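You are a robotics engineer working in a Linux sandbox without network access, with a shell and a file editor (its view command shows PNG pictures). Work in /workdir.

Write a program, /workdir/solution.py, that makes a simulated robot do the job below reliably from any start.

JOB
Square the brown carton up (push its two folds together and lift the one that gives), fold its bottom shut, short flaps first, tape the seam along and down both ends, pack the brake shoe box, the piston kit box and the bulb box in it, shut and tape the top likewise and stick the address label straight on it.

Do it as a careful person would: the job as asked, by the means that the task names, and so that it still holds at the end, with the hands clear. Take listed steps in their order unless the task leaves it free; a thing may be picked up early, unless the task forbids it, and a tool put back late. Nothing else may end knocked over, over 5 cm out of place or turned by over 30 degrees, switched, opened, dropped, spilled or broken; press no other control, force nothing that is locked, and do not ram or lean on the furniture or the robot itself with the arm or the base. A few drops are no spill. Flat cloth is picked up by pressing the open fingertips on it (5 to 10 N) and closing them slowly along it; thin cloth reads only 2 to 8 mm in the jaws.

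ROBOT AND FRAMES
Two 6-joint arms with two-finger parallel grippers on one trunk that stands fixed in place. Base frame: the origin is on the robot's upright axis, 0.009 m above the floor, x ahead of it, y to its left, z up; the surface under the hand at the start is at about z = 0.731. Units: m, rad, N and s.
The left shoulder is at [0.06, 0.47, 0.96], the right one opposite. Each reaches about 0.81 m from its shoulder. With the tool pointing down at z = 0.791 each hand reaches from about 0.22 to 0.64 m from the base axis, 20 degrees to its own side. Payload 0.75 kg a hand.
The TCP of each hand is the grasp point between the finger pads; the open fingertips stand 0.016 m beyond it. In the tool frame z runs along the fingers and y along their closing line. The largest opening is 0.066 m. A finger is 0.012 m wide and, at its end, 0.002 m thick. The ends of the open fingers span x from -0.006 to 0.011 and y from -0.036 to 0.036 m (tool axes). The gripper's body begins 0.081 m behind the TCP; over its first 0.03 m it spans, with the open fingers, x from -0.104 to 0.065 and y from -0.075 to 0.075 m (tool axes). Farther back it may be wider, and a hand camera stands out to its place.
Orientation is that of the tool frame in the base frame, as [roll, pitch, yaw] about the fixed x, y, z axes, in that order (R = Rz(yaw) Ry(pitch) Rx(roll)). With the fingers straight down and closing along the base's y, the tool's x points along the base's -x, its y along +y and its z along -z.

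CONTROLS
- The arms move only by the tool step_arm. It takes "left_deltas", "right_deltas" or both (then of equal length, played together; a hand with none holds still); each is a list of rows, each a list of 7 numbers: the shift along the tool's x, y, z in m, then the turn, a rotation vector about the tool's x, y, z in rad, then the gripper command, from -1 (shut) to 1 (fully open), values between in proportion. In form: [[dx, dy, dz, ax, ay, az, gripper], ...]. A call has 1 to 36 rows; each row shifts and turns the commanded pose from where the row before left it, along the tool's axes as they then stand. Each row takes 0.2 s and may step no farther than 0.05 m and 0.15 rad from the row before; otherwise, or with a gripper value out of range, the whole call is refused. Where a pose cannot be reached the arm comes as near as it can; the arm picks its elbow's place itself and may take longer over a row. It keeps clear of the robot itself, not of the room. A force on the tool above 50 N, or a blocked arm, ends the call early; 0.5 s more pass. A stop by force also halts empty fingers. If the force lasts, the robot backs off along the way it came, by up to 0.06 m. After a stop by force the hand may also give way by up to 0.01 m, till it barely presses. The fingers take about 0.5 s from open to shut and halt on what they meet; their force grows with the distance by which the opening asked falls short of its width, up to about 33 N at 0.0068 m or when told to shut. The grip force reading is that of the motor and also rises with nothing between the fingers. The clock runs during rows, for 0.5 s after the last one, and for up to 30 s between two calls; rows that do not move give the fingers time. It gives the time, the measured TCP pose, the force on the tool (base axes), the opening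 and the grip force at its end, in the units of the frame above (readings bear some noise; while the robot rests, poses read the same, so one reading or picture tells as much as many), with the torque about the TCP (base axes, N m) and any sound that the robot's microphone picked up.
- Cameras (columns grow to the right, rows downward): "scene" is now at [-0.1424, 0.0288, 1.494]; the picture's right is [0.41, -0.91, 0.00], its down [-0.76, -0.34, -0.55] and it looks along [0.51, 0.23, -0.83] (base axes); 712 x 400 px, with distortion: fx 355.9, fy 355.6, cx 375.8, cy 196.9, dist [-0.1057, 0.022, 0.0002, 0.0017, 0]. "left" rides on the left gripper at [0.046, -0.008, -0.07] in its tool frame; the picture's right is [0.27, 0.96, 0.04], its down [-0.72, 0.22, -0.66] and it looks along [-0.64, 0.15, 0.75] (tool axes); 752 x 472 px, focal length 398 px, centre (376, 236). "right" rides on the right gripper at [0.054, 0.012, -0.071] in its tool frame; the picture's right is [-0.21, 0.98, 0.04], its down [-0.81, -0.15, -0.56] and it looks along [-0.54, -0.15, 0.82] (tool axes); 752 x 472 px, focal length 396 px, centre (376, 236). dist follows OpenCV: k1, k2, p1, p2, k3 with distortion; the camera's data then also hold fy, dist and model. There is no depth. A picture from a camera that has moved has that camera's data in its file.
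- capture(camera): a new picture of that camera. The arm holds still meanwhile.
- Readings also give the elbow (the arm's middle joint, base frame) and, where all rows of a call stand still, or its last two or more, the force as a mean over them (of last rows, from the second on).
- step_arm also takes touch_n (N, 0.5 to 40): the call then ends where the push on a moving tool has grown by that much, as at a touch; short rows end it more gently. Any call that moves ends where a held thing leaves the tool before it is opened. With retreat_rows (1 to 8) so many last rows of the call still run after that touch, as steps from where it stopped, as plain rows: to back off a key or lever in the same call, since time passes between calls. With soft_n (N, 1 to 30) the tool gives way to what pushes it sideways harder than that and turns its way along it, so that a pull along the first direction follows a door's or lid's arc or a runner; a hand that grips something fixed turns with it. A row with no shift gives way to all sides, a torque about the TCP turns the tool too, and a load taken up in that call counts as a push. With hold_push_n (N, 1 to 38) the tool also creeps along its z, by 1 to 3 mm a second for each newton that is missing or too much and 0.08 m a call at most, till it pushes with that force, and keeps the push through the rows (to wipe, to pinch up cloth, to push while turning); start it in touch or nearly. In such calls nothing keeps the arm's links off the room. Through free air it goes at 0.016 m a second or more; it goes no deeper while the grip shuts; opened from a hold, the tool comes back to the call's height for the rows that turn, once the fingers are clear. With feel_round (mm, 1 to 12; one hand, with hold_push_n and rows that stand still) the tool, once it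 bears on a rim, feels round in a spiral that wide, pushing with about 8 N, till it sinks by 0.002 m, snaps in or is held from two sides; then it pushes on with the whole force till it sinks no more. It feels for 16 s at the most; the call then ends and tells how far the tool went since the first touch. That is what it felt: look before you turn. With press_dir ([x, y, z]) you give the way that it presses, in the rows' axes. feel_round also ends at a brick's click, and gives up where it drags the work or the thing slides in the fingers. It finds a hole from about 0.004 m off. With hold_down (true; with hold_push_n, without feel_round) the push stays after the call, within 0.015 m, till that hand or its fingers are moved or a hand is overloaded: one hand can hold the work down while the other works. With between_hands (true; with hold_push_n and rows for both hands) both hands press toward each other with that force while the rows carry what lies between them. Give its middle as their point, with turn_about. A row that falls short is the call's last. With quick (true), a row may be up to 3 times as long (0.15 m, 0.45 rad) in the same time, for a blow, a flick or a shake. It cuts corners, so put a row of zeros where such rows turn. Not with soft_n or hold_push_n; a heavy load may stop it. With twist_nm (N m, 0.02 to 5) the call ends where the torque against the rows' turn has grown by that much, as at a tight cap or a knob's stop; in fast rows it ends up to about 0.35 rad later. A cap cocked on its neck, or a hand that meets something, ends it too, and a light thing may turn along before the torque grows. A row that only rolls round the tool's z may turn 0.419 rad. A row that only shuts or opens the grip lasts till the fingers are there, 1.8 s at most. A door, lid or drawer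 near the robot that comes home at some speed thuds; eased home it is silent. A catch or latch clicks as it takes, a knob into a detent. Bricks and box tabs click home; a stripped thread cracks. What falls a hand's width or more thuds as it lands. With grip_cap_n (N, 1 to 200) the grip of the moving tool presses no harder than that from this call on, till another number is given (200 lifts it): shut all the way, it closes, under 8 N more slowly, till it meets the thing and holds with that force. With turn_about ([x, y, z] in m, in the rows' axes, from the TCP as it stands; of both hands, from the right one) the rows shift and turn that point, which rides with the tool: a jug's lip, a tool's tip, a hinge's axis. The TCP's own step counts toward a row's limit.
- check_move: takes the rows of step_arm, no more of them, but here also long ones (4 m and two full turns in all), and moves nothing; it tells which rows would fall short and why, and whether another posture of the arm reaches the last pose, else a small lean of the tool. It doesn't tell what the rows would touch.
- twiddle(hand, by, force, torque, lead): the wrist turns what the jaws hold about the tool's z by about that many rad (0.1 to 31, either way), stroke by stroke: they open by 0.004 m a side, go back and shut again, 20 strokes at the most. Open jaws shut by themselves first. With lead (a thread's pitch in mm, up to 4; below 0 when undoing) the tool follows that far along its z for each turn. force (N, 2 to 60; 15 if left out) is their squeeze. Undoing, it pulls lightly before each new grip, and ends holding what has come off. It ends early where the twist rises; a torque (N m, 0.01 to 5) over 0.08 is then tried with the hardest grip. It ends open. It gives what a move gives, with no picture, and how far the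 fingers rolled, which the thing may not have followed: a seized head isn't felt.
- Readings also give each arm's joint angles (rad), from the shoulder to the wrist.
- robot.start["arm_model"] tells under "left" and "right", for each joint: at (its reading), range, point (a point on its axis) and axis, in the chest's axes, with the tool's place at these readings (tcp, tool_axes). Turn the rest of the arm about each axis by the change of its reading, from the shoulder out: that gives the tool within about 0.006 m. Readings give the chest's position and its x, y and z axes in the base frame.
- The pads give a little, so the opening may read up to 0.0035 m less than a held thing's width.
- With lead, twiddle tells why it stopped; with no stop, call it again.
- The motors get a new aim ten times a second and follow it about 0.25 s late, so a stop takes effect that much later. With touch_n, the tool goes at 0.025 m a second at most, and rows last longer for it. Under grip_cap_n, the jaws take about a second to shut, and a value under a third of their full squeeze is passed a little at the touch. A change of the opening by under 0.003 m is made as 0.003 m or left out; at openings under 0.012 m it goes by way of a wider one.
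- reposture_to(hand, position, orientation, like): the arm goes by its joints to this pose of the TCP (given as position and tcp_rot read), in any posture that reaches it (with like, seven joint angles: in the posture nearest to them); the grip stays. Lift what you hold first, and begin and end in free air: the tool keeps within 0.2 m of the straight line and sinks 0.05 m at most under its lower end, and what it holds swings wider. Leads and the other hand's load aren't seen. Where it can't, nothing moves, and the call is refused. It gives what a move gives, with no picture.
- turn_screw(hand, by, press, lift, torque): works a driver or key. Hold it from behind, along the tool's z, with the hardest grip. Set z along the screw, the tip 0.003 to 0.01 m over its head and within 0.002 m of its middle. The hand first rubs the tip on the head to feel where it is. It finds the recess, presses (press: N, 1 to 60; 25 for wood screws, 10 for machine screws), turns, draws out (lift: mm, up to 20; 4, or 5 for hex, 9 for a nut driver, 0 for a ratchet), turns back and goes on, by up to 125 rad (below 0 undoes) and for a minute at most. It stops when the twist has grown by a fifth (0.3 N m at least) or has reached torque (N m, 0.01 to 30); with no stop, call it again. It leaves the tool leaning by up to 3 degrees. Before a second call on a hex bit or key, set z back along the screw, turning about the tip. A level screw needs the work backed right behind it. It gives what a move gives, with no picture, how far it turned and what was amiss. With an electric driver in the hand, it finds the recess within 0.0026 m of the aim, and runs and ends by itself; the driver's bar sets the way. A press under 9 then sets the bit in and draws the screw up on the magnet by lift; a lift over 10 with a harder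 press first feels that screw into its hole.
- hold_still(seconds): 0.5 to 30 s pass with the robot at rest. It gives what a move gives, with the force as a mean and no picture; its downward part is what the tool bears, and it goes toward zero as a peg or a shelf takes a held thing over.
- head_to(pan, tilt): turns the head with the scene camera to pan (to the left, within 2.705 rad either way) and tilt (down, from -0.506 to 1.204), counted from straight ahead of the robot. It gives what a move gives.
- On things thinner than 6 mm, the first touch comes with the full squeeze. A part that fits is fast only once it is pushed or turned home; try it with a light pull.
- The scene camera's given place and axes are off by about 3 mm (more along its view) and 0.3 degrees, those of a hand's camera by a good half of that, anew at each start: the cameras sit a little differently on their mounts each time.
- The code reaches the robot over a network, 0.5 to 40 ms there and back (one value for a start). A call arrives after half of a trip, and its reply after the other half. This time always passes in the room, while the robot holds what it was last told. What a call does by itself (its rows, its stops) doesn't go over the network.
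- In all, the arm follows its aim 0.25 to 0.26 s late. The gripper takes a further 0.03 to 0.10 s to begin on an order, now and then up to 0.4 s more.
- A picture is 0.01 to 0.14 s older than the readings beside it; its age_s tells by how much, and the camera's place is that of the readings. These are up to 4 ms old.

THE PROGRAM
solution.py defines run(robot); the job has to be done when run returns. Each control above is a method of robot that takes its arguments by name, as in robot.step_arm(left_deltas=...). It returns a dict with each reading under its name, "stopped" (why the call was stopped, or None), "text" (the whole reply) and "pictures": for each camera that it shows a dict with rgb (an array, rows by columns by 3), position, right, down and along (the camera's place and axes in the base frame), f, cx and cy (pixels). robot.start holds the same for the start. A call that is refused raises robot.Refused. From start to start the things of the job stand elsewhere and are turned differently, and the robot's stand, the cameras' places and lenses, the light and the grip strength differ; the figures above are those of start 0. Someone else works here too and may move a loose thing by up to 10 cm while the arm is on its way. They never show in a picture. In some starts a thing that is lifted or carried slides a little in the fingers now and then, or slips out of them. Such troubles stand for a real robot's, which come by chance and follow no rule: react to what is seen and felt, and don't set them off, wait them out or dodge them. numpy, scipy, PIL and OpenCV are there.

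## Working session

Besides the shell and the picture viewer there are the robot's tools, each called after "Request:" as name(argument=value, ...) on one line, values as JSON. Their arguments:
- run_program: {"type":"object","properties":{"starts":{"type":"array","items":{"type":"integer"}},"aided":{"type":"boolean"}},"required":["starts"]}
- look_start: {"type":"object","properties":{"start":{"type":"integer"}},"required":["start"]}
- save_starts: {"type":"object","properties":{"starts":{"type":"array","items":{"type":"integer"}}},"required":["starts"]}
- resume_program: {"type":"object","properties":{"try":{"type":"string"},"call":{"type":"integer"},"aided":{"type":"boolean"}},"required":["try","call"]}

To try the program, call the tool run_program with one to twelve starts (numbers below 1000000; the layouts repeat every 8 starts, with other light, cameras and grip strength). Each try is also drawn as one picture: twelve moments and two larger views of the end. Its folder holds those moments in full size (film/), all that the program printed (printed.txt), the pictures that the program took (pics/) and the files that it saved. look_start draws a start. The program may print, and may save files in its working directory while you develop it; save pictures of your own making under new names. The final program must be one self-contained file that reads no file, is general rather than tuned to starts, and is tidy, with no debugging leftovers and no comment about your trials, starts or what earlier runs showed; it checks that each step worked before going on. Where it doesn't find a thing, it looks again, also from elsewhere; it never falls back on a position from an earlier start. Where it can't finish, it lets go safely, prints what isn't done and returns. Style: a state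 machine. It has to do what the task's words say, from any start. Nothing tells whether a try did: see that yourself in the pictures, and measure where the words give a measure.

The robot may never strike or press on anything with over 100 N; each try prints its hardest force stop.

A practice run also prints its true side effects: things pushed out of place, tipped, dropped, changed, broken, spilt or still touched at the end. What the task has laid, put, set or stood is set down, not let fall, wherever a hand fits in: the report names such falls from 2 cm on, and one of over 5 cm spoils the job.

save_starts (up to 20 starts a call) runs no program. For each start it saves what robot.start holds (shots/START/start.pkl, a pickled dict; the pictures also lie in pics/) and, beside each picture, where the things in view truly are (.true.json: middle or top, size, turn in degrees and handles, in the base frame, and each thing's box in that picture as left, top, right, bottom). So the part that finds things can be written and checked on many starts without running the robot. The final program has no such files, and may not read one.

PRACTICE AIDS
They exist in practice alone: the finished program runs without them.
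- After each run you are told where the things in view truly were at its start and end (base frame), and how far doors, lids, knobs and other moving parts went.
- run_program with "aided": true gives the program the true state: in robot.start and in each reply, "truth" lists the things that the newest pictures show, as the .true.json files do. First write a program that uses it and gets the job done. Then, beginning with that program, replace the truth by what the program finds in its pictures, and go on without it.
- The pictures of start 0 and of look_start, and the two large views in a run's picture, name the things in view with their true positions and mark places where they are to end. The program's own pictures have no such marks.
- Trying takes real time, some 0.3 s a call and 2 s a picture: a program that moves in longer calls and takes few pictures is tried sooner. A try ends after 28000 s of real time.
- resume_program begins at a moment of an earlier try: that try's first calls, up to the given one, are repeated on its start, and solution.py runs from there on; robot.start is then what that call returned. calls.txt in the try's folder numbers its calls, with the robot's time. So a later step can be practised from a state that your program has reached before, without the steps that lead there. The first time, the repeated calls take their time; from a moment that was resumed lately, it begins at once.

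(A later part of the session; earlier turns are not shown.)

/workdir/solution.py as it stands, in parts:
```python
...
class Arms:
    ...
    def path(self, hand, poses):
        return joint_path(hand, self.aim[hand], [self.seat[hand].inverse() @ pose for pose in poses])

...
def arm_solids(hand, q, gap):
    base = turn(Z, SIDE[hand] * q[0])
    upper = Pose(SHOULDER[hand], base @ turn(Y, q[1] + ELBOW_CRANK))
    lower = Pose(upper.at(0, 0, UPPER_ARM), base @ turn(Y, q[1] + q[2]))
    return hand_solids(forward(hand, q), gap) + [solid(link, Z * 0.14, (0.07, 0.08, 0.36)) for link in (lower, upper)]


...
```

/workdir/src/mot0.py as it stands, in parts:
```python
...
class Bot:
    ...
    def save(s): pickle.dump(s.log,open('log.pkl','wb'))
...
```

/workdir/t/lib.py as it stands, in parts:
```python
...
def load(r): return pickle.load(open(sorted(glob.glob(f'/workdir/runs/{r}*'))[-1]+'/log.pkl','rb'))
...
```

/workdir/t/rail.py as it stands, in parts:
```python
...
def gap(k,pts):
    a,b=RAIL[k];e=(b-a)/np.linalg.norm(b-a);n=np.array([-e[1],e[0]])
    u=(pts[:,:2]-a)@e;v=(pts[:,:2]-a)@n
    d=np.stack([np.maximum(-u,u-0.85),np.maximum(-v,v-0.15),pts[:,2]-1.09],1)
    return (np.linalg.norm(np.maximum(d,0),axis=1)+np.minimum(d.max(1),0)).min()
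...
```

Request:
run_program(starts=[146,3062,142,1,3027], aided=true)

```text
start 146: the program ran to its end; ended at 90 s after 53 calls; force stops 0; side effects: none; picture: runs/180_start146/film.png
truly, at the start (base frame, m): brown carton middle [0.442, -0.044, 0.735], turned -92.0 degrees; brake shoe box middle [0.481, 0.22, 0.755], turned -77.0 degrees; brown carton inside top [0.398, -0.042, 0.812], turned -92.0 degrees; piston kit box middle [0.571, 0.183, 0.756], turned -102.0 degrees; bulb box middle [0.65, 0.227, 0.753], turned -93.0 degrees; address label middle [0.742, 0.218, 0.809], turned -97.0 degrees; brown carton front bottom flap middle [0.353, -0.04, 0.735], turned to 0.0 degrees (shut 90.0, open 0.0); brown carton left bottom flap middle [0.359, -0.005, 0.742], turned to 0.0 degrees (shut 90.0, open 0.0); brown carton back bottom flap middle [0.347, -0.19, 0.744], turned to 0.0 degrees (shut 90.0, open 0.0); brown carton left wall middle [0.444, -0.009, 0.742], turned to 2.0 degrees (shut 90.0, open 0.0); brown carton back wall middle [0.436, -0.194, 0.744], turned to 178.0 degrees (shut 90.0, open 0.0); brown carton front top flap middle [0.531, -0.048, 0.735], turned to 0.0 degrees (shut 90.0, open 0.0); brown carton left top flap middle [0.528, -0.013, 0.742], turned to 0.0 degrees (shut 90.0, open 0.0); brown carton back top flap middle [0.524, -0.198, 0.744], turned to 0.0 degrees (shut 90.0, open 0.0)
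truly, at the end (base frame, m): brown carton middle [0.442, -0.044, 0.735], turned -92.0 degrees; brake shoe box middle [0.481, 0.22, 0.755], turned -77.0 degrees; brown carton inside top [0.398, -0.042, 0.812], turned -92.0 degrees; piston kit box middle [0.571, 0.183, 0.756], turned -102.0 degrees; bulb box middle [0.65, 0.227, 0.753], turned -93.0 degrees; address label middle [0.742, 0.218, 0.809], turned -97.0 degrees; brown carton back bottom flap middle [0.347, -0.19, 0.744], turned to 0.0 degrees (shut 90.0, open 0.0); brown carton back wall middle [0.436, -0.194, 0.744], turned to 178.0 degrees (shut 90.0, open 0.0); red tape gun middle [0.534, -0.427, 0.762], turned -30.0 degrees
truly, parts that move: brown carton front bottom flap turns from 90 (shut) to 0 (open) degrees: 0 at the start, 0 to 0 on the way, 0 at the end; brown carton left bottom flap turns from 90 (shut) to 0 (open) degrees: 0 at the start, 0 to 0 on the way, 0 at the end; brown carton back bottom flap turns from 90 (shut) to 0 (open) degrees: 0 at the start, 0 to 0 on the way, 0 at the end; brown carton left wall turns from 90 (shut) to 0 (open) degrees: 2 at the start, 2 to 2 on the way, 2 at the end; brown carton back wall turns from 90 (shut) to 0 (open) degrees: 178 at the start, 178 to 178 on the way, 178 at the end; brown carton front top flap turns from 90 (shut) to 0 (open) degrees: 0 at the start, 0 to 0 on the way, 0 at the end; brown carton left top flap turns from 90 (shut) to 0 (open) degrees: 0 at the start, 0 to 0 on the way, 0 at the end; brown carton back top flap turns from 90 (shut) to 0 (open) degrees: 0 at the start, 0 to 0 on the way, 0 at the end

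start 3062: the program ran to its end; ended at 86 s after 50 calls; force stops 0; side effects: none; picture: runs/180_start3062/film.png
truly, at the start (base frame, m): brake shoe box middle [0.476, 0.147, 0.758], turned 62.0 degrees; brown carton inside top [0.408, -0.094, 0.814], turned -105.0 degrees; piston kit box middle [0.391, 0.169, 0.759], turned 65.0 degrees; bulb box middle [0.555, 0.093, 0.756], turned -115.0 degrees; address label middle [0.657, 0.089, 0.81], turned -105.0 degrees; brown carton back wall middle [0.413, -0.25, 0.746], turned to 178.0 degrees (shut 90.0, open 0.0); brown carton back bottom flap middle [0.327, -0.227, 0.746], turned to 0.0 degrees (shut 90.0, open 0.0); brown carton back top flap middle [0.499, -0.272, 0.746], turned to 0.0 degrees (shut 90.0, open 0.0); brown carton front bottom flap middle [0.365, -0.082, 0.737], turned to 0.0 degrees (shut 90.0, open 0.0); brown carton left wall middle [0.46, -0.071, 0.744], turned to 2.0 degrees (shut 90.0, open 0.0); brown carton left bottom flap middle [0.378, -0.049, 0.744], turned to 0.0 degrees (shut 90.0, open 0.0); brown carton front top flap middle [0.537, -0.127, 0.737], turned to 0.0 degrees (shut 90.0, open 0.0); brown carton left top flap middle [0.542, -0.092, 0.744], turned to 0.0 degrees (shut 90.0, open 0.0); red tape gun middle [0.411, -0.478, 0.764], turned -29.0 degrees; carton leaflet middle [0.716, -0.252, 0.868], turned -105.0 degrees
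truly, at the end (base frame, m): brake shoe box middle [0.476, 0.147, 0.758], turned 62.0 degrees; brown carton inside top [0.408, -0.094, 0.814], turned -105.0 degrees; piston kit box middle [0.391, 0.169, 0.759], turned 65.0 degrees; bulb box middle [0.555, 0.093, 0.756], turned -115.0 degrees; address label middle [0.657, 0.089, 0.81], turned -105.0 degrees; brown carton back bottom flap middle [0.327, -0.227, 0.746], turned to 0.0 degrees (shut 90.0, open 0.0); brown carton back wall middle [0.413, -0.25, 0.746], turned to 178.0 degrees (shut 90.0, open 0.0); red tape gun middle [0.411, -0.478, 0.764], turned -29.0 degrees; brown carton back top flap middle [0.499, -0.272, 0.746], turned to 0.0 degrees (shut 90.0, open 0.0)
truly, parts that move: brown carton back wall turns from 90 (shut) to 0 (open) degrees: 178 at the start, 178 to 178 on the way, 178 at the end; brown carton back bottom flap turns from 90 (shut) to 0 (open) degrees: 0 at the start, 0 to 0 on the way, 0 at the end; brown carton back top flap turns from 90 (shut) to 0 (open) degrees: 0 at the start, 0 to 0 on the way, 0 at the end; brown carton front bottom flap turns from 90 (shut) to 0 (open) degrees: 0 at the start, 0 to 0 on the way, 0 at the end; brown carton left wall turns from 90 (shut) to 0 (open) degrees: 2 at the start, 2 to 2 on the way, 2 at the end; brown carton left bottom flap turns from 90 (shut) to 0 (open) degrees: 0 at the start, 0 to 0 on the way, 0 at the end; brown carton front top flap turns from 90 (shut) to 0 (open) degrees: 0 at the start, 0 to 0 on the way, 0 at the end; brown carton left top flap turns from 90 (shut) to 0 (open) degrees: 0 at the start, 0 to 0 on the way, 0 at the end

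start 142: the program ran to its end; ended at 86 s after 50 calls; force stops 0; side effects: none; picture: runs/180_start142/film.png
truly, at the start (base frame, m): brake shoe box middle [0.476, 0.147, 0.758], turned 62.0 degrees; brown carton inside top [0.408, -0.094, 0.814], turned -105.0 degrees; piston kit box middle [0.391, 0.169, 0.759], turned 65.0 degrees; bulb box middle [0.555, 0.093, 0.756], turned -115.0 degrees; address label middle [0.657, 0.089, 0.81], turned -105.0 degrees; brown carton back bottom flap middle [0.327, -0.227, 0.746], turned to 0.0 degrees (shut 90.0, open 0.0); brown carton front bottom flap middle [0.365, -0.082, 0.737], turned to 0.0 degrees (shut 90.0, open 0.0); brown carton left bottom flap middle [0.378, -0.049, 0.744], turned to 0.0 degrees (shut 90.0, open 0.0); brown carton back wall middle [0.413, -0.25, 0.746], turned to 178.0 degrees (shut 90.0, open 0.0); brown carton left wall middle [0.46, -0.071, 0.744], turned to 2.0 degrees (shut 90.0, open 0.0); brown carton back top flap middle [0.499, -0.272, 0.746], turned to 0.0 degrees (shut 90.0, open 0.0); brown carton front top flap middle [0.537, -0.127, 0.737], turned to 0.0 degrees (shut 90.0, open 0.0); brown carton left top flap middle [0.542, -0.092, 0.744], turned to 0.0 degrees (shut 90.0, open 0.0)
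truly, at the end (base frame, m): brake shoe box middle [0.476, 0.147, 0.758], turned 62.0 degrees; brown carton inside top [0.408, -0.094, 0.814], turned -105.0 degrees; piston kit box middle [0.391, 0.169, 0.759], turned 65.0 degrees; bulb box middle [0.555, 0.093, 0.756], turned -115.0 degrees; address label middle [0.657, 0.089, 0.81], turned -105.0 degrees; brown carton back bottom flap middle [0.327, -0.227, 0.746], turned to 0.0 degrees (shut 90.0, open 0.0); brown carton back wall middle [0.413, -0.25, 0.746], turned to 178.0 degrees (shut 90.0, open 0.0); red tape gun middle [0.411, -0.478, 0.764], turned -29.0 degrees; brown carton back top flap middle [0.499, -0.272, 0.746], turned to 0.0 degrees (shut 90.0, open 0.0)
truly, parts that move: brown carton back bottom flap turns from 90 (shut) to 0 (open) degrees: 0 at the start, 0 to 0 on the way, 0 at the end; brown carton front bottom flap turns from 90 (shut) to 0 (open) degrees: 0 at the start, 0 to 0 on the way, 0 at the end; brown carton left bottom flap turns from 90 (shut) to 0 (open) degrees: 0 at the start, 0 to 0 on the way, 0 at the end; brown carton back wall turns from 90 (shut) to 0 (open) degrees: 178 at the start, 178 to 178 on the way, 178 at the end; brown carton left wall turns from 90 (shut) to 0 (open) degrees: 2 at the start, 2 to 2 on the way, 2 at the end; brown carton back top flap turns from 90 (shut) to 0 (open) degrees: 0 at the start, 0 to 0 on the way, 0 at the end; brown carton front top flap turns from 90 (shut) to 0 (open) degrees: 0 at the start, 0 to 0 on the way, 0 at the end; brown carton left top flap turns from 90 (shut) to 0 (open) degrees: 0 at the start, 0 to 0 on the way, 0 at the end

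start 1: the program ran to its end; ended at 89 s after 56 calls; force stops 0; side effects: none; picture: runs/180_start1/film.png
truly, at the start (base frame, m): brake shoe box middle [0.297, 0.317, 0.769], turned -70.0 degrees; brown carton inside top [0.302, 0.033, 0.827], turned -64.0 degrees; piston kit box middle [0.38, 0.297, 0.77], turned -79.0 degrees; bulb box middle [0.448, 0.305, 0.767], turned -91.0 degrees; address label middle [0.546, 0.308, 0.824], turned -106.0 degrees; brown carton left bottom flap middle [0.25, 0.047, 0.757], turned to 0.0 degrees (shut 90.0, open 0.0); brown carton front bottom flap middle [0.262, 0.014, 0.75], turned to 0.0 degrees (shut 90.0, open 0.0); brown carton left wall middle [0.326, 0.084, 0.757], turned to 2.0 degrees (shut 90.0, open 0.0); brown carton back bottom flap middle [0.328, -0.121, 0.759], turned to 0.0 degrees (shut 90.0, open 0.0); brown carton left top flap middle [0.403, 0.122, 0.757], turned to 0.0 degrees (shut 90.0, open 0.0); brown carton back wall middle [0.408, -0.082, 0.759], turned to 178.0 degrees (shut 90.0, open 0.0); brown carton front top flap middle [0.422, 0.092, 0.75], turned to 0.0 degrees (shut 90.0, open 0.0); label feeder middle [0.571, 0.301, 0.786], turned -106.0 degrees; brown carton back top flap middle [0.488, -0.042, 0.759], turned to 0.0 degrees (shut 90.0, open 0.0); carton leaflet middle [0.689, -0.02, 0.881], turned -89.0 degrees; red tape gun middle [0.474, -0.348, 0.777], turned 41.0 degrees
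truly, at the end (base frame, m): brake shoe box middle [0.297, 0.317, 0.769], turned -70.0 degrees; brown carton inside top [0.302, 0.033, 0.827], turned -64.0 degrees; piston kit box middle [0.38, 0.297, 0.77], turned -79.0 degrees; bulb box middle [0.448, 0.305, 0.767], turned -91.0 degrees; address label middle [0.546, 0.308, 0.824], turned -106.0 degrees; red tape gun middle [0.474, -0.348, 0.777], turned 41.0 degrees; label feeder middle [0.571, 0.301, 0.786], turned -106.0 degrees; brown carton back bottom flap middle [0.328, -0.121, 0.759], turned to 0.0 degrees (shut 90.0, open 0.0); brown carton left top flap middle [0.403, 0.122, 0.757], turned to 0.0 degrees (shut 90.0, open 0.0); brown carton right wall middle [0.424, -0.113, 0.753], turned to 2.0 degrees (shut 90.0, open 0.0); brown carton left wall middle [0.326, 0.084, 0.757], turned to 2.0 degrees (shut 90.0, open 0.0)
truly, parts that move: brown carton left bottom flap turns from 90 (shut) to 0 (open) degrees: 0 at the start, 0 to 0 on the way, 0 at the end; brown carton front bottom flap turns from 90 (shut) to 0 (open) degrees: 0 at the start, 0 to 0 on the way, 0 at the end; brown carton left wall turns from 90 (shut) to 0 (open) degrees: 2 at the start, 2 to 2 on the way, 2 at the end; brown carton back bottom flap turns from 90 (shut) to 0 (open) degrees: 0 at the start, 0 to 0 on the way, 0 at the end; brown carton left top flap turns from 90 (shut) to 0 (open) degrees: 0 at the start, 0 to 0 on the way, 0 at the end; brown carton back wall turns from 90 (shut) to 0 (open) degrees: 178 at the start, 178 to 178 on the way, 178 at the end; brown carton front top flap turns from 90 (shut) to 0 (open) degrees: 0 at the start, 0 to 0 on the way, 0 at the end; brown carton back top flap turns from 90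 (shut) to 0 (open) degrees: 0 at the start, 0 to 0 on the way, 0 at the end

start 3027: the program ran to its end; ended at 89 s after 56 calls; force stops 0; side effects: none; picture: runs/180_start3027/film.png
truly, at the start (base frame, m): brake shoe box middle [0.302, 0.265, 0.755], turned -77.0 degrees; brown carton inside top [0.383, 0.041, 0.811], turned -87.0 degrees; piston kit box middle [0.388, 0.317, 0.757], turned -77.0 degrees; bulb box middle [0.465, 0.276, 0.753], turned -92.0 degrees; address label middle [0.573, 0.283, 0.808], turned -82.0 degrees; brown carton front bottom flap middle [0.339, 0.038, 0.735], turned to 0.0 degrees (shut 90.0, open 0.0); brown carton back bottom flap middle [0.348, -0.111, 0.744], turned to 0.0 degrees (shut 90.0, open 0.0); brown carton left bottom flap middle [0.341, 0.074, 0.741], turned to 0.0 degrees (shut 90.0, open 0.0); brown carton back wall middle [0.436, -0.106, 0.744], turned to 178.0 degrees (shut 90.0, open 0.0); brown carton left wall middle [0.426, 0.078, 0.741], turned to 2.0 degrees (shut 90.0, open 0.0); label feeder middle [0.598, 0.287, 0.77], turned -82.0 degrees; brown carton left top flap middle [0.511, 0.083, 0.741], turned to 0.0 degrees (shut 90.0, open 0.0); brown carton front top flap middle [0.516, 0.049, 0.735], turned to 0.0 degrees (shut 90.0, open 0.0); brown carton back top flap middle [0.525, -0.101, 0.744], turned to 0.0 degrees (shut 90.0, open 0.0); carton leaflet middle [0.701, -0.019, 0.866], turned -90.0 degrees
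truly, at the end (base frame, m): brown carton middle [0.428, 0.043, 0.735], turned -87.0 degrees; brake shoe box middle [0.302, 0.265, 0.755], turned -77.0 degrees; brown carton inside top [0.383, 0.041, 0.811], turned -87.0 degrees; piston kit box middle [0.388, 0.317, 0.757], turned -77.0 degrees; bulb box middle [0.465, 0.276, 0.753], turned -92.0 degrees; address label middle [0.573, 0.283, 0.808], turned -82.0 degrees; red tape gun middle [0.512, -0.348, 0.762], turned -6.0 degrees; brown carton back bottom flap middle [0.348, -0.111, 0.744], turned to 0.0 degrees (shut 90.0, open 0.0); label feeder middle [0.598, 0.287, 0.77], turned -82.0 degrees; brown carton right wall middle [0.438, -0.142, 0.737], turned to 2.0 degrees (shut 90.0, open 0.0)
truly, parts that move: brown carton front bottom flap turns from 90 (shut) to 0 (open) degrees: 0 at the start, 0 to 0 on the way, 0 at the end; brown carton back bottom flap turns from 90 (shut) to 0 (open) degrees: 0 at the start, 0 to 0 on the way, 0 at the end; brown carton left bottom flap turns from 90 (shut) to 0 (open) degrees: 0 at the start, 0 to 0 on the way, 0 at the end; brown carton back wall turns from 90 (shut) to 0 (open) degrees: 178 at the start, 178 to 178 on the way, 178 at the end; brown carton left wall turns from 90 (shut) to 0 (open) degrees: 2 at the start, 2 to 2 on the way, 2 at the end; brown carton left top flap turns from 90 (shut) to 0 (open) degrees: 0 at the start, 0 to 0 on the way, 0 at the end; brown carton front top flap turns from 90 (shut) to 0 (open) degrees: 0 at the start, 0 to 0 on the way, 0 at the end; brown carton back top flap turns from 90 (shut) to 0 (open) degrees: 0 at the start, 0 to 0 on the way, 0 at the end
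```

```bash
cd /workdir && cat > /tmp/e.py <<'E'
import sys;sys.path.insert(0,'t')
from h import *
from rail import gap
for n in (146,3062):
    sv,tr=pickle.load(open(f'runs/180_start{n}/saves.pkl','rb'))
    for c,st,a,r in tr[:9]:
        q=np.delete(r['left_joint angles'],2)
        print(n,c,np.round(r['left_position'],3),r['left_force'],round(gap(n%8,np.vstack(arm_solids('left',q,0.066)[:-1])),3))
E
python3 - < /tmp/e.py; ./mk2 -final && cp solution.py old/solution181.py && rm -rf old/p181 && cp -r p old/p181; diff old/solution178.py solution.py
cat > t/ends.py <<'E'
# ends.py RUN : the end of each try (large scene view, cropped) and the last two hand views of the ends
import sys,glob,re
from PIL import Image,ImageDraw
D=sorted(glob.glob(f'/workdir/runs/{sys.argv[1]}_start*'))
W=Image.new('RGB',(1500,200*((len(D)+1)//2)))
for i,d in enumerate(D):
    P=lambda c:sorted(glob.glob(f'{d}/pics/*_{c}.png'),key=lambda f:int(re.findall(r'(\d+)_\w+\.png',f)[0]))
    N=lambda f:int(re.findall(r'(\d+)_[a-z]+\.png',f)[0])
    R={N(f):f for f in P('right')};pairs=[(f,R[N(f)+1]) for f in P('left') if N(f)+1 in R]
    x,y=(i%2)*750,(i//2)*200
    im=Image.open(P('scene')[-1]).convert('RGB');W.paste(im.crop((270,90,570,290)),(x,y))
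    for k,f in enumerate(pairs[-1] if pairs else ()):
        W.paste(Image.open(f).convert('RGB').crop((160,0,592,384)).rotate(180).resize((225,200),Image.LANCZOS),(x+300+225*k,y))
    ImageDraw.Draw(W).text((x+3,y+3),d.split('start')[1],fill=(0,255,0))
W.save('/workdir/t/a.png')
E
python3 t/ends.py 178
```

```text
146 1 [0.227 0.676 1.042] [-1.8, -1.1, -2.3] 0.025
146 2 [0.226 0.676 1.042] [1.2, 1.8, 0.6] 0.025
146 3 [0.226 0.676 1.042] [1.4, 2.5, 0.3] 0.025
146 4 [0.227 0.675 1.042] [1.0, 0.6, 0.2] 0.025
146 5 [0.226 0.675 1.083] [-2.4, -3.7, -5.2] 0.04
146 6 [0.226 0.675 1.122] [-4.2, -6.1, -6.8] 0.049
146 7 [0.227 0.675 1.201] [-3.8, -6.1, -8.3] 0.105
146 8 [0.329 0.351 1.2  ] [-7.6, 3.3, -8.8] 0.259
146 9 [0.331 0.349 1.12 ] [6.9, -4.3, 5.7] 0.228
3062 1 [0.258 0.654 1.111] [-0.3, -1.8, -2.0] 0.005
3062 2 [0.257 0.653 1.112] [-0.7, -1.3, -3.2] 0.005
3062 3 [0.257 0.654 1.112] [0.1, 0.6, -0.5] 0.005
3062 4 [0.257 0.653 1.111] [-1.7, -1.4, -4.8] 0.005
3062 5 [0.258 0.654 1.134] [-4.0, -3.9, -6.7] 0.027
3062 6 [0.258 0.654 1.157] [-6.1, -4.7, -6.8] 0.051
3062 7 [0.258 0.654 1.201] [-4.2, -5.4, -8.0] 0.095
3062 8 [0.33  0.349 1.201] [-7.1, 3.7, -7.9] 0.202
3062 9 [0.33  0.349 1.122] [8.0, -3.4, 5.6] 0.17
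built 1907 lines
1185a1186,1189
>         for hand, park in PARK.items():
>             if abs(arms.pose(hand).p[1]) > abs(park.p[1]):  # from out at the side it comes in high, over what stands beside the table
>                 arms.withdraw(hand, 0, park.p[2] + 0.08)
>                 arms.swing(**{hand: park.moved(Z * 0.08)})
```

View /workdir/t/a.png

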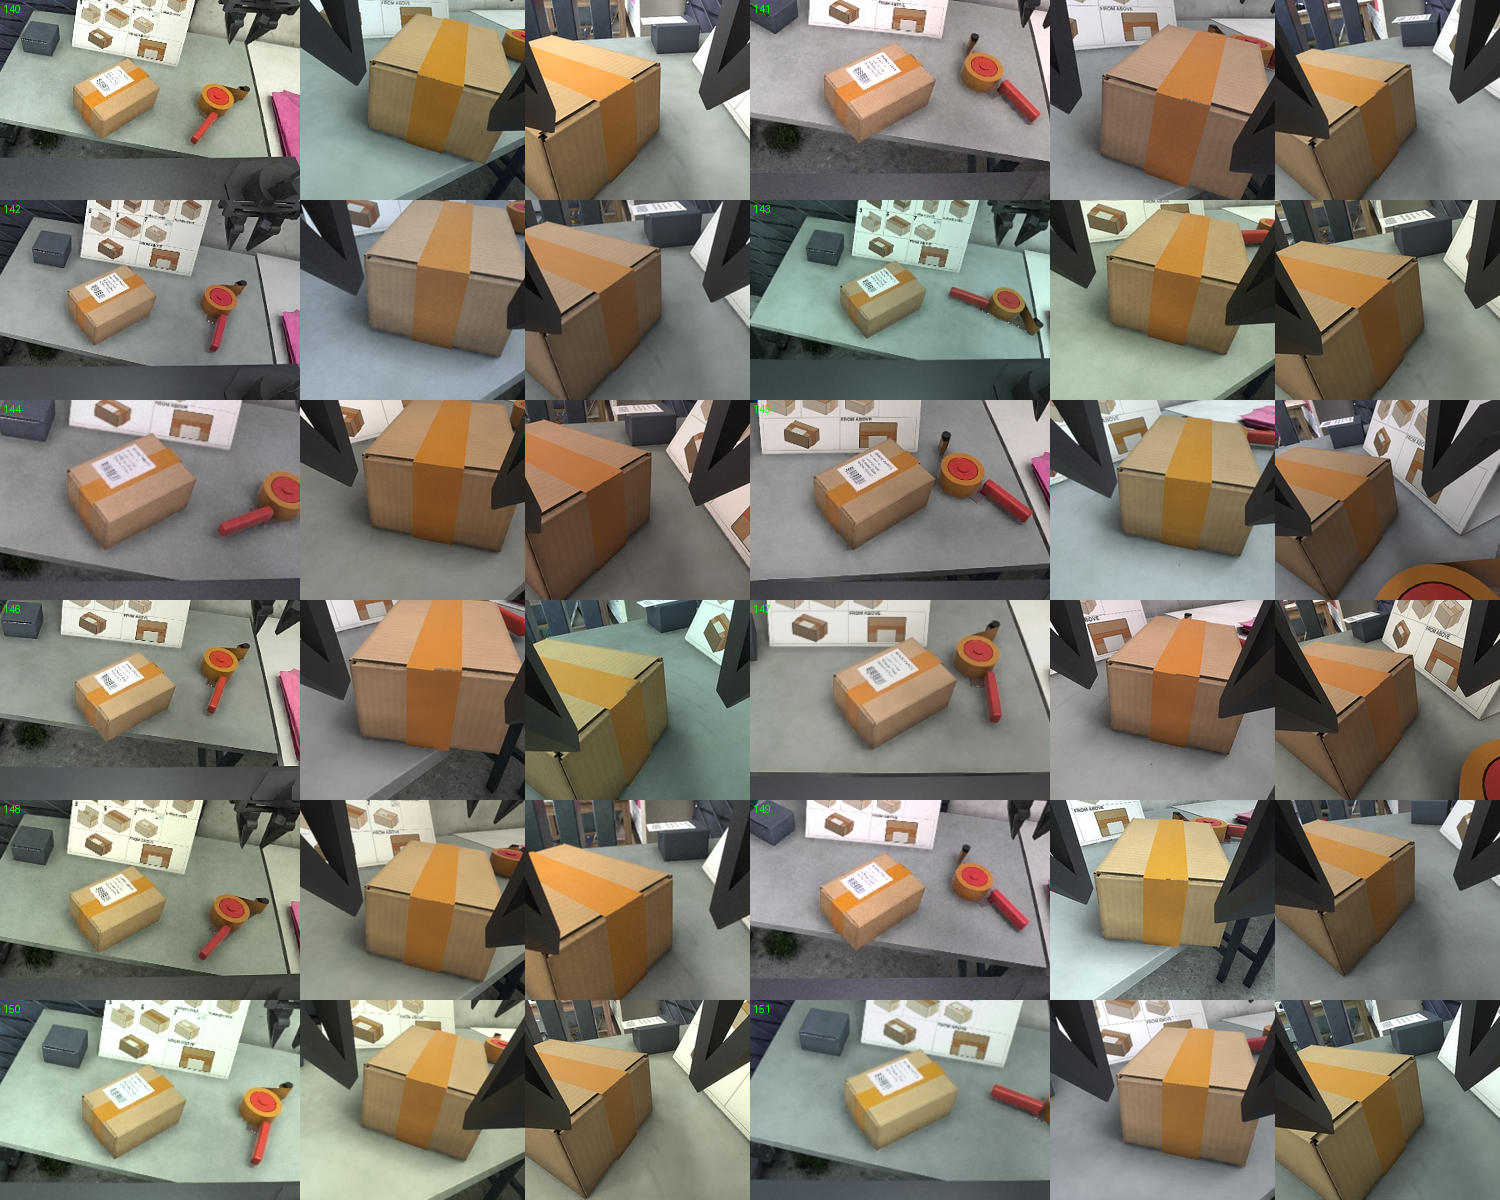

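Request:
run_program(starts=[152,153,154,155,156,157,158,159,160,161,162,163])

```text
start 152: the program ran to its end; ended at 1175 s after 580 calls; force stops 0; side effects: none; picture: runs/181_start152/film.png
truly, at the start (base frame, m): brake shoe box middle [0.369, 0.165, 0.751], turned -101.0 degrees; brown carton inside top [0.407, -0.068, 0.81], turned -102.0 degrees; piston kit box middle [0.481, 0.194, 0.752], turned -119.0 degrees; bulb box middle [0.538, 0.12, 0.749], turned -104.0 degrees; address label middle [0.648, 0.126, 0.806], turned -102.0 degrees; brown carton back bottom flap middle [0.333, -0.205, 0.742], turned to 0.0 degrees (shut 90.0, open 0.0); brown carton front bottom flap middle [0.364, -0.059, 0.733], turned to 0.0 degrees (shut 90.0, open 0.0); brown carton left bottom flap middle [0.375, -0.025, 0.74], turned to 0.0 degrees (shut 90.0, open 0.0); brown carton back wall middle [0.42, -0.224, 0.742], turned to 178.0 degrees (shut 90.0, open 0.0); brown carton left wall middle [0.459, -0.043, 0.74], turned to 2.0 degrees (shut 90.0, open 0.0); brown carton back top flap middle [0.506, -0.243, 0.742], turned to 0.0 degrees (shut 90.0, open 0.0); brown carton left top flap middle [0.542, -0.061, 0.74], turned to 0.0 degrees (shut 90.0, open 0.0); brown carton front top flap middle [0.538, -0.096, 0.733], turned to 0.0 degrees (shut 90.0, open 0.0); label feeder middle [0.674, 0.12, 0.769], turned -102.0 degrees
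truly, at the end (base frame, m): address label middle [0.446, -0.104, 0.836], turned -149.0 degrees; brown carton back top flap middle [0.39, -0.143, 0.834], turned to 90.2 degrees (shut 90.0, open 0.0); brown carton right top flap middle [0.46, -0.186, 0.83], turned to 90.0 degrees (shut 90.0, open 0.0); brown carton back wall middle [0.357, -0.162, 0.783], turned to 90.7 degrees (shut 90.0, open 0.0); red tape gun middle [0.397, -0.455, 0.76], turned -70.0 degrees; brown carton right wall middle [0.48, -0.218, 0.783], turned to 89.3 degrees (shut 90.0, open 0.0); brown carton front top flap middle [0.455, -0.102, 0.834], turned to 90.3 degrees (shut 90.0, open 0.0); brown carton left top flap middle [0.385, -0.059, 0.83], turned to 90.0 degrees (shut 90.0, open 0.0)
truly, parts that move: brown carton back bottom flap turns from 90 (shut) to 0 (open) degrees: 0 at the start, -0.1 to 90.3 on the way, 90 at the end; brown carton front bottom flap turns from 90 (shut) to 0 (open) degrees: 0 at the start, 0 to 90.3 on the way, 90 at the end; brown carton left bottom flap turns from 90 (shut) to 0 (open) degrees: 0 at the start, 0 to 128.5 on the way, 89.8 at the end; brown carton back wall turns from 90 (shut) to 0 (open) degrees: 178 at the start, 45 to 178 on the way, 90.7 at the end; brown carton left wall turns from 90 (shut) to 0 (open) degrees: 2 at the start, 2 to 135 on the way, 89.3 at the end; brown carton back top flap turns from 90 (shut) to 0 (open) degrees: 0 at the start, -1.5 to 90.3 on the way, 90.2 at the end; brown carton left top flap turns from 90 (shut) to 0 (open) degrees: 0 at the start, 0 to 122 on the way, 90 at the end; brown carton front top flap turns from 90 (shut) to 0 (open) degrees: 0 at the start, -1.1 to 90.3 on the way, 90.3 at the end

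start 153: the program ran to its end; ended at 1275 s after 618 calls; force stops 0; side effects: none; picture: runs/181_start153/film.png
truly, at the start (base frame, m): brake shoe box middle [0.297, 0.317, 0.769], turned -70.0 degrees; brown carton inside top [0.302, 0.033, 0.827], turned -64.0 degrees; piston kit box middle [0.38, 0.297, 0.77], turned -79.0 degrees; bulb box middle [0.448, 0.305, 0.767], turned -91.0 degrees; address label middle [0.546, 0.308, 0.824], turned -106.0 degrees; brown carton back wall middle [0.408, -0.082, 0.759], turned to 178.0 degrees (shut 90.0, open 0.0); brown carton left wall middle [0.326, 0.084, 0.757], turned to 2.0 degrees (shut 90.0, open 0.0); brown carton front bottom flap middle [0.262, 0.014, 0.75], turned to 0.0 degrees (shut 90.0, open 0.0); brown carton back bottom flap middle [0.328, -0.121, 0.759], turned to 0.0 degrees (shut 90.0, open 0.0); brown carton left bottom flap middle [0.25, 0.047, 0.757], turned to 0.0 degrees (shut 90.0, open 0.0); brown carton front top flap middle [0.422, 0.092, 0.75], turned to 0.0 degrees (shut 90.0, open 0.0); brown carton left top flap middle [0.403, 0.122, 0.757], turned to 0.0 degrees (shut 90.0, open 0.0); brown carton back top flap middle [0.488, -0.042, 0.759], turned to 0.0 degrees (shut 90.0, open 0.0); label feeder middle [0.571, 0.301, 0.786], turned -106.0 degrees; carton leaflet middle [0.689, -0.02, 0.881], turned -89.0 degrees; red tape gun middle [0.474, -0.348, 0.777], turned 41.0 degrees
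truly, at the end (base frame, m): brown carton middle [0.482, -0.047, 0.801], turned -54.0 degrees; address label middle [0.44, -0.079, 0.853], turned -144.0 degrees; brown carton right top flap middle [0.462, -0.152, 0.848], turned to 90.0 degrees (shut 90.0, open 0.0); brown carton back top flap middle [0.388, -0.115, 0.851], turned to 90.2 degrees (shut 90.0, open 0.0); brown carton back wall middle [0.357, -0.137, 0.801], turned to 90.3 degrees (shut 90.0, open 0.0); red tape gun middle [0.486, -0.364, 0.777], turned 37.0 degrees; brown carton right wall middle [0.485, -0.183, 0.801], turned to 89.7 degrees (shut 90.0, open 0.0); brown carton front top flap middle [0.451, -0.07, 0.851], turned to 90.3 degrees (shut 90.0, open 0.0); brown carton left top flap middle [0.377, -0.032, 0.848], turned to 90.0 degrees (shut 90.0, open 0.0); label feeder middle [0.571, 0.301, 0.786], turned -106.0 degrees
truly, parts that move: brown carton back wall turns from 90 (shut) to 0 (open) degrees: 178 at the start, 45 to 178 on the way, 90.3 at the end; brown carton left wall turns from 90 (shut) to 0 (open) degrees: 2 at the start, 2 to 135 on the way, 89.7 at the end; brown carton front bottom flap turns from 90 (shut) to 0 (open) degrees: 0 at the start, 0 to 90.3 on the way, 90 at the end; brown carton back bottom flap turns from 90 (shut) to 0 (open) degrees: 0 at the start, 0 to 90.3 on the way, 90 at the end; brown carton left bottom flap turns from 90 (shut) to 0 (open) degrees: 0 at the start, -0.3 to 129.8 on the way, 89.8 at the end; brown carton front top flap turns from 90 (shut) to 0 (open) degrees: 0 at the start, -0.6 to 90.3 on the way, 90.3 at the end; brown carton left top flap turns from 90 (shut) to 0 (open) degrees: 0 at the start, 0 to 121.9 on the way, 90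 at the end; brown carton back top flap turns from 90 (shut) to 0 (open) degrees: 0 at the start, -1 to 90.3 on the way, 90.2 at the end
pick_box: stopped in row 8 (left hand): the held thing left the tool; the commanded pose is now the measured one

start 154: the program ran to its end; ended at 1250 s after 601 calls; force stops 0; side effects: none; picture: runs/181_start154/film.png
truly, at the start (base frame, m): brown carton middle [0.442, -0.044, 0.735], turned -92.0 degrees; brake shoe box middle [0.481, 0.22, 0.755], turned -77.0 degrees; brown carton inside top [0.398, -0.042, 0.812], turned -92.0 degrees; piston kit box middle [0.571, 0.183, 0.756], turned -102.0 degrees; bulb box middle [0.65, 0.227, 0.753], turned -93.0 degrees; address label middle [0.742, 0.218, 0.809], turned -97.0 degrees; brown carton front bottom flap middle [0.353, -0.04, 0.735], turned to 0.0 degrees (shut 90.0, open 0.0); brown carton left bottom flap middle [0.359, -0.005, 0.742], turned to 0.0 degrees (shut 90.0, open 0.0); brown carton back bottom flap middle [0.347, -0.19, 0.744], turned to 0.0 degrees (shut 90.0, open 0.0); brown carton left wall middle [0.444, -0.009, 0.742], turned to 2.0 degrees (shut 90.0, open 0.0); brown carton back wall middle [0.436, -0.194, 0.744], turned to 178.0 degrees (shut 90.0, open 0.0); brown carton left top flap middle [0.528, -0.013, 0.742], turned to 0.0 degrees (shut 90.0, open 0.0); brown carton front top flap middle [0.531, -0.048, 0.735], turned to 0.0 degrees (shut 90.0, open 0.0); brown carton back top flap middle [0.524, -0.198, 0.744], turned to 0.0 degrees (shut 90.0, open 0.0); label feeder middle [0.767, 0.215, 0.771], turned -97.0 degrees
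truly, at the end (base frame, m): brown carton middle [0.489, -0.077, 0.786], turned -59.0 degrees; address label middle [0.449, -0.103, 0.838], turned -149.0 degrees; brown carton right top flap middle [0.461, -0.181, 0.833], turned to 90.0 degrees (shut 90.0, open 0.0); brown carton back top flap middle [0.391, -0.138, 0.836], turned to 90.2 degrees (shut 90.0, open 0.0); brown carton back wall middle [0.359, -0.158, 0.786], turned to 90.9 degrees (shut 90.0, open 0.0); brown carton right wall middle [0.481, -0.213, 0.786], turned to 89.1 degrees (shut 90.0, open 0.0); brown carton front top flap middle [0.457, -0.097, 0.836], turned to 90.3 degrees (shut 90.0, open 0.0); brown carton left top flap middle [0.386, -0.054, 0.833], turned to 90.0 degrees (shut 90.0, open 0.0); red tape gun middle [0.537, -0.432, 0.762], turned -29.0 degrees
truly, parts that move: brown carton front bottom flap turns from 90 (shut) to 0 (open) degrees: 0 at the start, 0 to 90.3 on the way, 90 at the end; brown carton left bottom flap turns from 90 (shut) to 0 (open) degrees: 0 at the start, 0 to 127.8 on the way, 89.8 at the end; brown carton back bottom flap turns from 90 (shut) to 0 (open) degrees: 0 at the start, 0 to 90.3 on the way, 90 at the end; brown carton left wall turns from 90 (shut) to 0 (open) degrees: 2 at the start, 2 to 135 on the way, 89.1 at the end; brown carton back wall turns from 90 (shut) to 0 (open) degrees: 178 at the start, 45 to 178 on the way, 90.9 at the end; brown carton left top flap turns from 90 (shut) to 0 (open) degrees: 0 at the start, 0 to 120.8 on the way, 90 at the end; brown carton front top flap turns from 90 (shut) to 0 (open) degrees: 0 at the start, -0.3 to 90.3 on the way, 90.3 at the end; brown carton back top flap turns from 90 (shut) to 0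 (open) degrees: 0 at the start, -1.9 to 90.3 on the way, 90.2 at the end

start 155: the program ran to its end; ended at 1208 s after 589 calls; force stops 0; side effects: none; picture: runs/181_start155/film.png
truly, at the start (base frame, m): brown carton middle [0.428, 0.043, 0.735], turned -87.0 degrees; brake shoe box middle [0.302, 0.265, 0.755], turned -77.0 degrees; brown carton inside top [0.383, 0.041, 0.811], turned -87.0 degrees; piston kit box middle [0.388, 0.317, 0.757], turned -77.0 degrees; bulb box middle [0.465, 0.276, 0.753], turned -92.0 degrees; address label middle [0.573, 0.283, 0.808], turned -82.0 degrees; brown carton front bottom flap middle [0.339, 0.038, 0.735], turned to 0.0 degrees (shut 90.0, open 0.0); brown carton left bottom flap middle [0.341, 0.074, 0.741], turned to 0.0 degrees (shut 90.0, open 0.0); brown carton back bottom flap middle [0.348, -0.111, 0.744], turned to 0.0 degrees (shut 90.0, open 0.0); brown carton left wall middle [0.426, 0.078, 0.741], turned to 2.0 degrees (shut 90.0, open 0.0); brown carton back wall middle [0.436, -0.106, 0.744], turned to 178.0 degrees (shut 90.0, open 0.0); label feeder middle [0.598, 0.287, 0.77], turned -82.0 degrees; brown carton left top flap middle [0.511, 0.083, 0.741], turned to 0.0 degrees (shut 90.0, open 0.0); brown carton front top flap middle [0.517, 0.048, 0.735], turned to 0.0 degrees (shut 90.0, open 0.0); brown carton back top flap middle [0.525, -0.101, 0.744], turned to 0.0 degrees (shut 90.0, open 0.0)
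truly, at the end (base frame, m): address label middle [0.433, -0.103, 0.838], turned -148.0 degrees; brown carton right top flap middle [0.449, -0.18, 0.832], turned to 90.0 degrees (shut 90.0, open 0.0); brown carton back top flap middle [0.378, -0.138, 0.836], turned to 90.2 degrees (shut 90.0, open 0.0); brown carton back wall middle [0.346, -0.158, 0.785], turned to 90.6 degrees (shut 90.0, open 0.0); brown carton right wall middle [0.469, -0.212, 0.785], turned to 89.4 degrees (shut 90.0, open 0.0); brown carton front top flap middle [0.443, -0.096, 0.836], turned to 90.3 degrees (shut 90.0, open 0.0); red tape gun middle [0.507, -0.348, 0.762], turned -5.0 degrees; brown carton left top flap middle [0.373, -0.054, 0.832], turned to 90.0 degrees (shut 90.0, open 0.0)
truly, parts that move: brown carton front bottom flap turns from 90 (shut) to 0 (open) degrees: 0 at the start, 0 to 90.3 on the way, 90 at the end; brown carton left bottom flap turns from 90 (shut) to 0 (open) degrees: 0 at the start, 0 to 130.9 on the way, 89.9 at the end; brown carton back bottom flap turns from 90 (shut) to 0 (open) degrees: 0 at the start, -0.6 to 90.3 on the way, 90 at the end; brown carton left wall turns from 90 (shut) to 0 (open) degrees: 2 at the start, 2 to 135 on the way, 89.4 at the end; brown carton back wall turns from 90 (shut) to 0 (open) degrees: 178 at the start, 45 to 178 on the way, 90.6 at the end; brown carton left top flap turns from 90 (shut) to 0 (open) degrees: 0 at the start, 0 to 122.7 on the way, 90 at the end; brown carton front top flap turns from 90 (shut) to 0 (open) degrees: 0 at the start, -1.4 to 90.3 on the way, 90.3 at the end; brown carton back top flap turns from 90 (shut) to 0 (open) degrees: 0 at the start, -1.8 to 90.3 on the way, 90.2 at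 the end

start 156: the program ran to its end; ended at 1331 s after 648 calls; force stops 0; side effects: none; picture: runs/181_start156/film.png
truly, at the start (base frame, m): brown carton middle [0.413, -0.099, 0.747], turned -83.0 degrees; brake shoe box middle [0.404, 0.141, 0.767], turned -93.0 degrees; brown carton inside top [0.369, -0.105, 0.824], turned -83.0 degrees; piston kit box middle [0.57, 0.072, 0.769], turned 48.0 degrees; bulb box middle [0.506, 0.171, 0.765], turned 95.0 degrees; address label middle [0.685, 0.166, 0.82], turned -104.0 degrees; brown carton front bottom flap middle [0.325, -0.11, 0.747], turned to 0.0 degrees (shut 90.0, open 0.0); brown carton back bottom flap middle [0.344, -0.259, 0.756], turned to 0.0 degrees (shut 90.0, open 0.0); brown carton left bottom flap middle [0.324, -0.075, 0.754], turned to 0.0 degrees (shut 90.0, open 0.0); brown carton back wall middle [0.432, -0.248, 0.756], turned to 178.0 degrees (shut 90.0, open 0.0); brown carton left wall middle [0.408, -0.064, 0.754], turned to 2.0 degrees (shut 90.0, open 0.0); brown carton left top flap middle [0.493, -0.054, 0.754], turned to 0.0 degrees (shut 90.0, open 0.0); brown carton front top flap middle [0.501, -0.088, 0.747], turned to 0.0 degrees (shut 90.0, open 0.0); brown carton back top flap middle [0.52, -0.237, 0.756], turned to 0.0 degrees (shut 90.0, open 0.0); red tape gun middle [0.387, -0.441, 0.774], turned -45.0 degrees
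truly, at the end (base frame, m): address label middle [0.435, -0.108, 0.85], turned -150.0 degrees; brown carton right top flap middle [0.445, -0.184, 0.844], turned to 90.0 degrees (shut 90.0, open 0.0); brown carton back top flap middle [0.377, -0.14, 0.848], turned to 90.2 degrees (shut 90.0, open 0.0); red tape gun middle [0.384, -0.44, 0.774], turned -45.0 degrees; brown carton right wall middle [0.465, -0.217, 0.798], turned to 88.9 degrees (shut 90.0, open 0.0); brown carton back wall middle [0.344, -0.159, 0.798], turned to 91.1 degrees (shut 90.0, open 0.0); brown carton front top flap middle [0.443, -0.1, 0.848], turned to 90.3 degrees (shut 90.0, open 0.0); brown carton left top flap middle [0.374, -0.055, 0.844], turned to 90.0 degrees (shut 90.0, open 0.0)
truly, parts that move: brown carton front bottom flap turns from 90 (shut) to 0 (open) degrees: 0 at the start, 0 to 90.3 on the way, 90 at the end; brown carton back bottom flap turns from 90 (shut) to 0 (open) degrees: 0 at the start, -1.6 to 90.3 on the way, 90 at the end; brown carton left bottom flap turns from 90 (shut) to 0 (open) degrees: 0 at the start, 0 to 129 on the way, 89.8 at the end; brown carton back wall turns from 90 (shut) to 0 (open) degrees: 178 at the start, 45 to 178 on the way, 91.1 at the end; brown carton left wall turns from 90 (shut) to 0 (open) degrees: 2 at the start, 2 to 135 on the way, 88.9 at the end; brown carton left top flap turns from 90 (shut) to 0 (open) degrees: 0 at the start, 0 to 121.9 on the way, 90 at the end; brown carton front top flap turns from 90 (shut) to 0 (open) degrees: 0 at the start, -0.6 to 90.3 on the way, 90.3 at the end; brown carton back top flap turns from 90 (shut) to 0 (open) degrees: 0 at the start, -2.1 to 90.3 on the way, 90.2 at the end
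pick_box: the fingers have come down on something
check_gun: the tape gun does not lie in its place

start 157: the program ran to its end; ended at 1508 s after 723 calls; force stops 0; side effects: none; picture: runs/181_start157/film.png
truly, at the start (base frame, m): brown carton middle [0.446, -0.056, 0.748], turned -101.0 degrees; brake shoe box middle [0.664, 0.099, 0.766], turned 97.0 degrees; brown carton inside top [0.402, -0.047, 0.825], turned -101.0 degrees; piston kit box middle [0.432, 0.139, 0.768], turned 97.0 degrees; bulb box middle [0.569, 0.195, 0.764], turned -89.0 degrees; address label middle [0.741, 0.217, 0.822], turned -128.0 degrees; brown carton back bottom flap middle [0.329, -0.185, 0.757], turned to 0.0 degrees (shut 90.0, open 0.0); brown carton back wall middle [0.416, -0.203, 0.757], turned to 178.0 degrees (shut 90.0, open 0.0); brown carton front bottom flap middle [0.359, -0.038, 0.748], turned to 0.0 degrees (shut 90.0, open 0.0); brown carton left bottom flap middle [0.369, -0.005, 0.755], turned to 0.0 degrees (shut 90.0, open 0.0); brown carton left wall middle [0.453, -0.022, 0.755], turned to 2.0 degrees (shut 90.0, open 0.0); brown carton back top flap middle [0.503, -0.22, 0.757], turned to 0.0 degrees (shut 90.0, open 0.0); brown carton front top flap middle [0.533, -0.074, 0.748], turned to 0.0 degrees (shut 90.0, open 0.0); brown carton left top flap middle [0.536, -0.038, 0.755], turned to 0.0 degrees (shut 90.0, open 0.0); red tape gun middle [0.481, -0.432, 0.776], turned 28.0 degrees
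truly, at the end (base frame, m): address label middle [0.446, -0.098, 0.851], turned -144.0 degrees; brown carton back top flap middle [0.394, -0.137, 0.85], turned to 90.2 degrees (shut 90.0, open 0.0); brown carton right top flap middle [0.467, -0.174, 0.846], turned to 90.0 degrees (shut 90.0, open 0.0); brown carton back wall middle [0.363, -0.159, 0.799], turned to 90.8 degrees (shut 90.0, open 0.0); brown carton right wall middle [0.49, -0.205, 0.799], turned to 89.2 degrees (shut 90.0, open 0.0); red tape gun middle [0.48, -0.437, 0.776], turned 28.0 degrees; brown carton front top flap middle [0.456, -0.091, 0.849], turned to 90.3 degrees (shut 90.0, open 0.0); brown carton left top flap middle [0.383, -0.054, 0.846], turned to 90.0 degrees (shut 90.0, open 0.0)
truly, parts that move: brown carton back bottom flap turns from 90 (shut) to 0 (open) degrees: 0 at the start, -0.8 to 90.3 on the way, 90 at the end; brown carton back wall turns from 90 (shut) to 0 (open) degrees: 178 at the start, 45 to 178 on the way, 90.8 at the end; brown carton front bottom flap turns from 90 (shut) to 0 (open) degrees: 0 at the start, -0.6 to 90.3 on the way, 90 at the end; brown carton left bottom flap turns from 90 (shut) to 0 (open) degrees: 0 at the start, 0 to 129.1 on the way, 89.8 at the end; brown carton left wall turns from 90 (shut) to 0 (open) degrees: 2 at the start, 2 to 135 on the way, 89.2 at the end; brown carton back top flap turns from 90 (shut) to 0 (open) degrees: 0 at the start, -1.5 to 90.3 on the way, 90.2 at the end; brown carton front top flap turns from 90 (shut) to 0 (open) degrees: 0 at the start, -1.4 to 90.3 on the way, 90.3 at the end; brown carton left top flap turns from 90 (shut) to 0 (open) degrees: 0 at the start, 0 to 121.8 on the way, 90 at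 the end
check_tape: the tape does not run along the whole seam and down both ends

start 158: the program ran to its end; ended at 1261 s after 600 calls; force stops 0; side effects: none; picture: runs/181_start158/film.png
truly, at the start (base frame, m): brake shoe box middle [0.476, 0.147, 0.758], turned 62.0 degrees; brown carton inside top [0.408, -0.094, 0.814], turned -105.0 degrees; piston kit box middle [0.391, 0.169, 0.759], turned 65.0 degrees; bulb box middle [0.555, 0.093, 0.756], turned -115.0 degrees; address label middle [0.657, 0.089, 0.81], turned -105.0 degrees; brown carton back bottom flap middle [0.327, -0.227, 0.746], turned to 0.0 degrees (shut 90.0, open 0.0); brown carton front bottom flap middle [0.365, -0.082, 0.737], turned to 0.0 degrees (shut 90.0, open 0.0); brown carton left bottom flap middle [0.378, -0.049, 0.744], turned to 0.0 degrees (shut 90.0, open 0.0); brown carton back wall middle [0.413, -0.25, 0.746], turned to 178.0 degrees (shut 90.0, open 0.0); brown carton left wall middle [0.46, -0.071, 0.744], turned to 2.0 degrees (shut 90.0, open 0.0); brown carton back top flap middle [0.499, -0.272, 0.746], turned to 0.0 degrees (shut 90.0, open 0.0); brown carton front top flap middle [0.537, -0.127, 0.737], turned to 0.0 degrees (shut 90.0, open 0.0); brown carton left top flap middle [0.542, -0.092, 0.744], turned to 0.0 degrees (shut 90.0, open 0.0)
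truly, at the end (base frame, m): address label middle [0.441, -0.103, 0.84], turned -149.0 degrees; brown carton back top flap middle [0.386, -0.139, 0.838], turned to 90.2 degrees (shut 90.0, open 0.0); brown carton right top flap middle [0.457, -0.181, 0.834], turned to 90.0 degrees (shut 90.0, open 0.0); brown carton back wall middle [0.353, -0.159, 0.788], turned to 90.5 degrees (shut 90.0, open 0.0); brown carton right wall middle [0.477, -0.214, 0.788], turned to 89.5 degrees (shut 90.0, open 0.0); red tape gun middle [0.404, -0.477, 0.764], turned -27.0 degrees; brown carton front top flap middle [0.451, -0.098, 0.838], turned to 90.3 degrees (shut 90.0, open 0.0); brown carton left top flap middle [0.38, -0.056, 0.834], turned to 90.0 degrees (shut 90.0, open 0.0)
truly, parts that move: brown carton back bottom flap turns from 90 (shut) to 0 (open) degrees: 0 at the start, 0 to 90.3 on the way, 90 at the end; brown carton front bottom flap turns from 90 (shut) to 0 (open) degrees: 0 at the start, 0 to 90.3 on the way, 90 at the end; brown carton left bottom flap turns from 90 (shut) to 0 (open) degrees: 0 at the start, 0 to 127.6 on the way, 89.8 at the end; brown carton back wall turns from 90 (shut) to 0 (open) degrees: 178 at the start, 45.8 to 178 on the way, 90.5 at the end; brown carton left wall turns from 90 (shut) to 0 (open) degrees: 2 at the start, 2 to 134.2 on the way, 89.5 at the end; brown carton back top flap turns from 90 (shut) to 0 (open) degrees: 0 at the start, -1.9 to 90.3 on the way, 90.2 at the end; brown carton front top flap turns from 90 (shut) to 0 (open) degrees: 0 at the start, -0.9 to 90.3 on the way, 90.3 at the end; brown carton left top flap turns from 90 (shut) to 0 (open) degrees: 0 at the start, 0 to 121.2 on the way, 90 at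 the end

start 159: the program ran to its end; ended at 1208 s after 591 calls; force stops 0; side effects: none; picture: runs/181_start159/film.png
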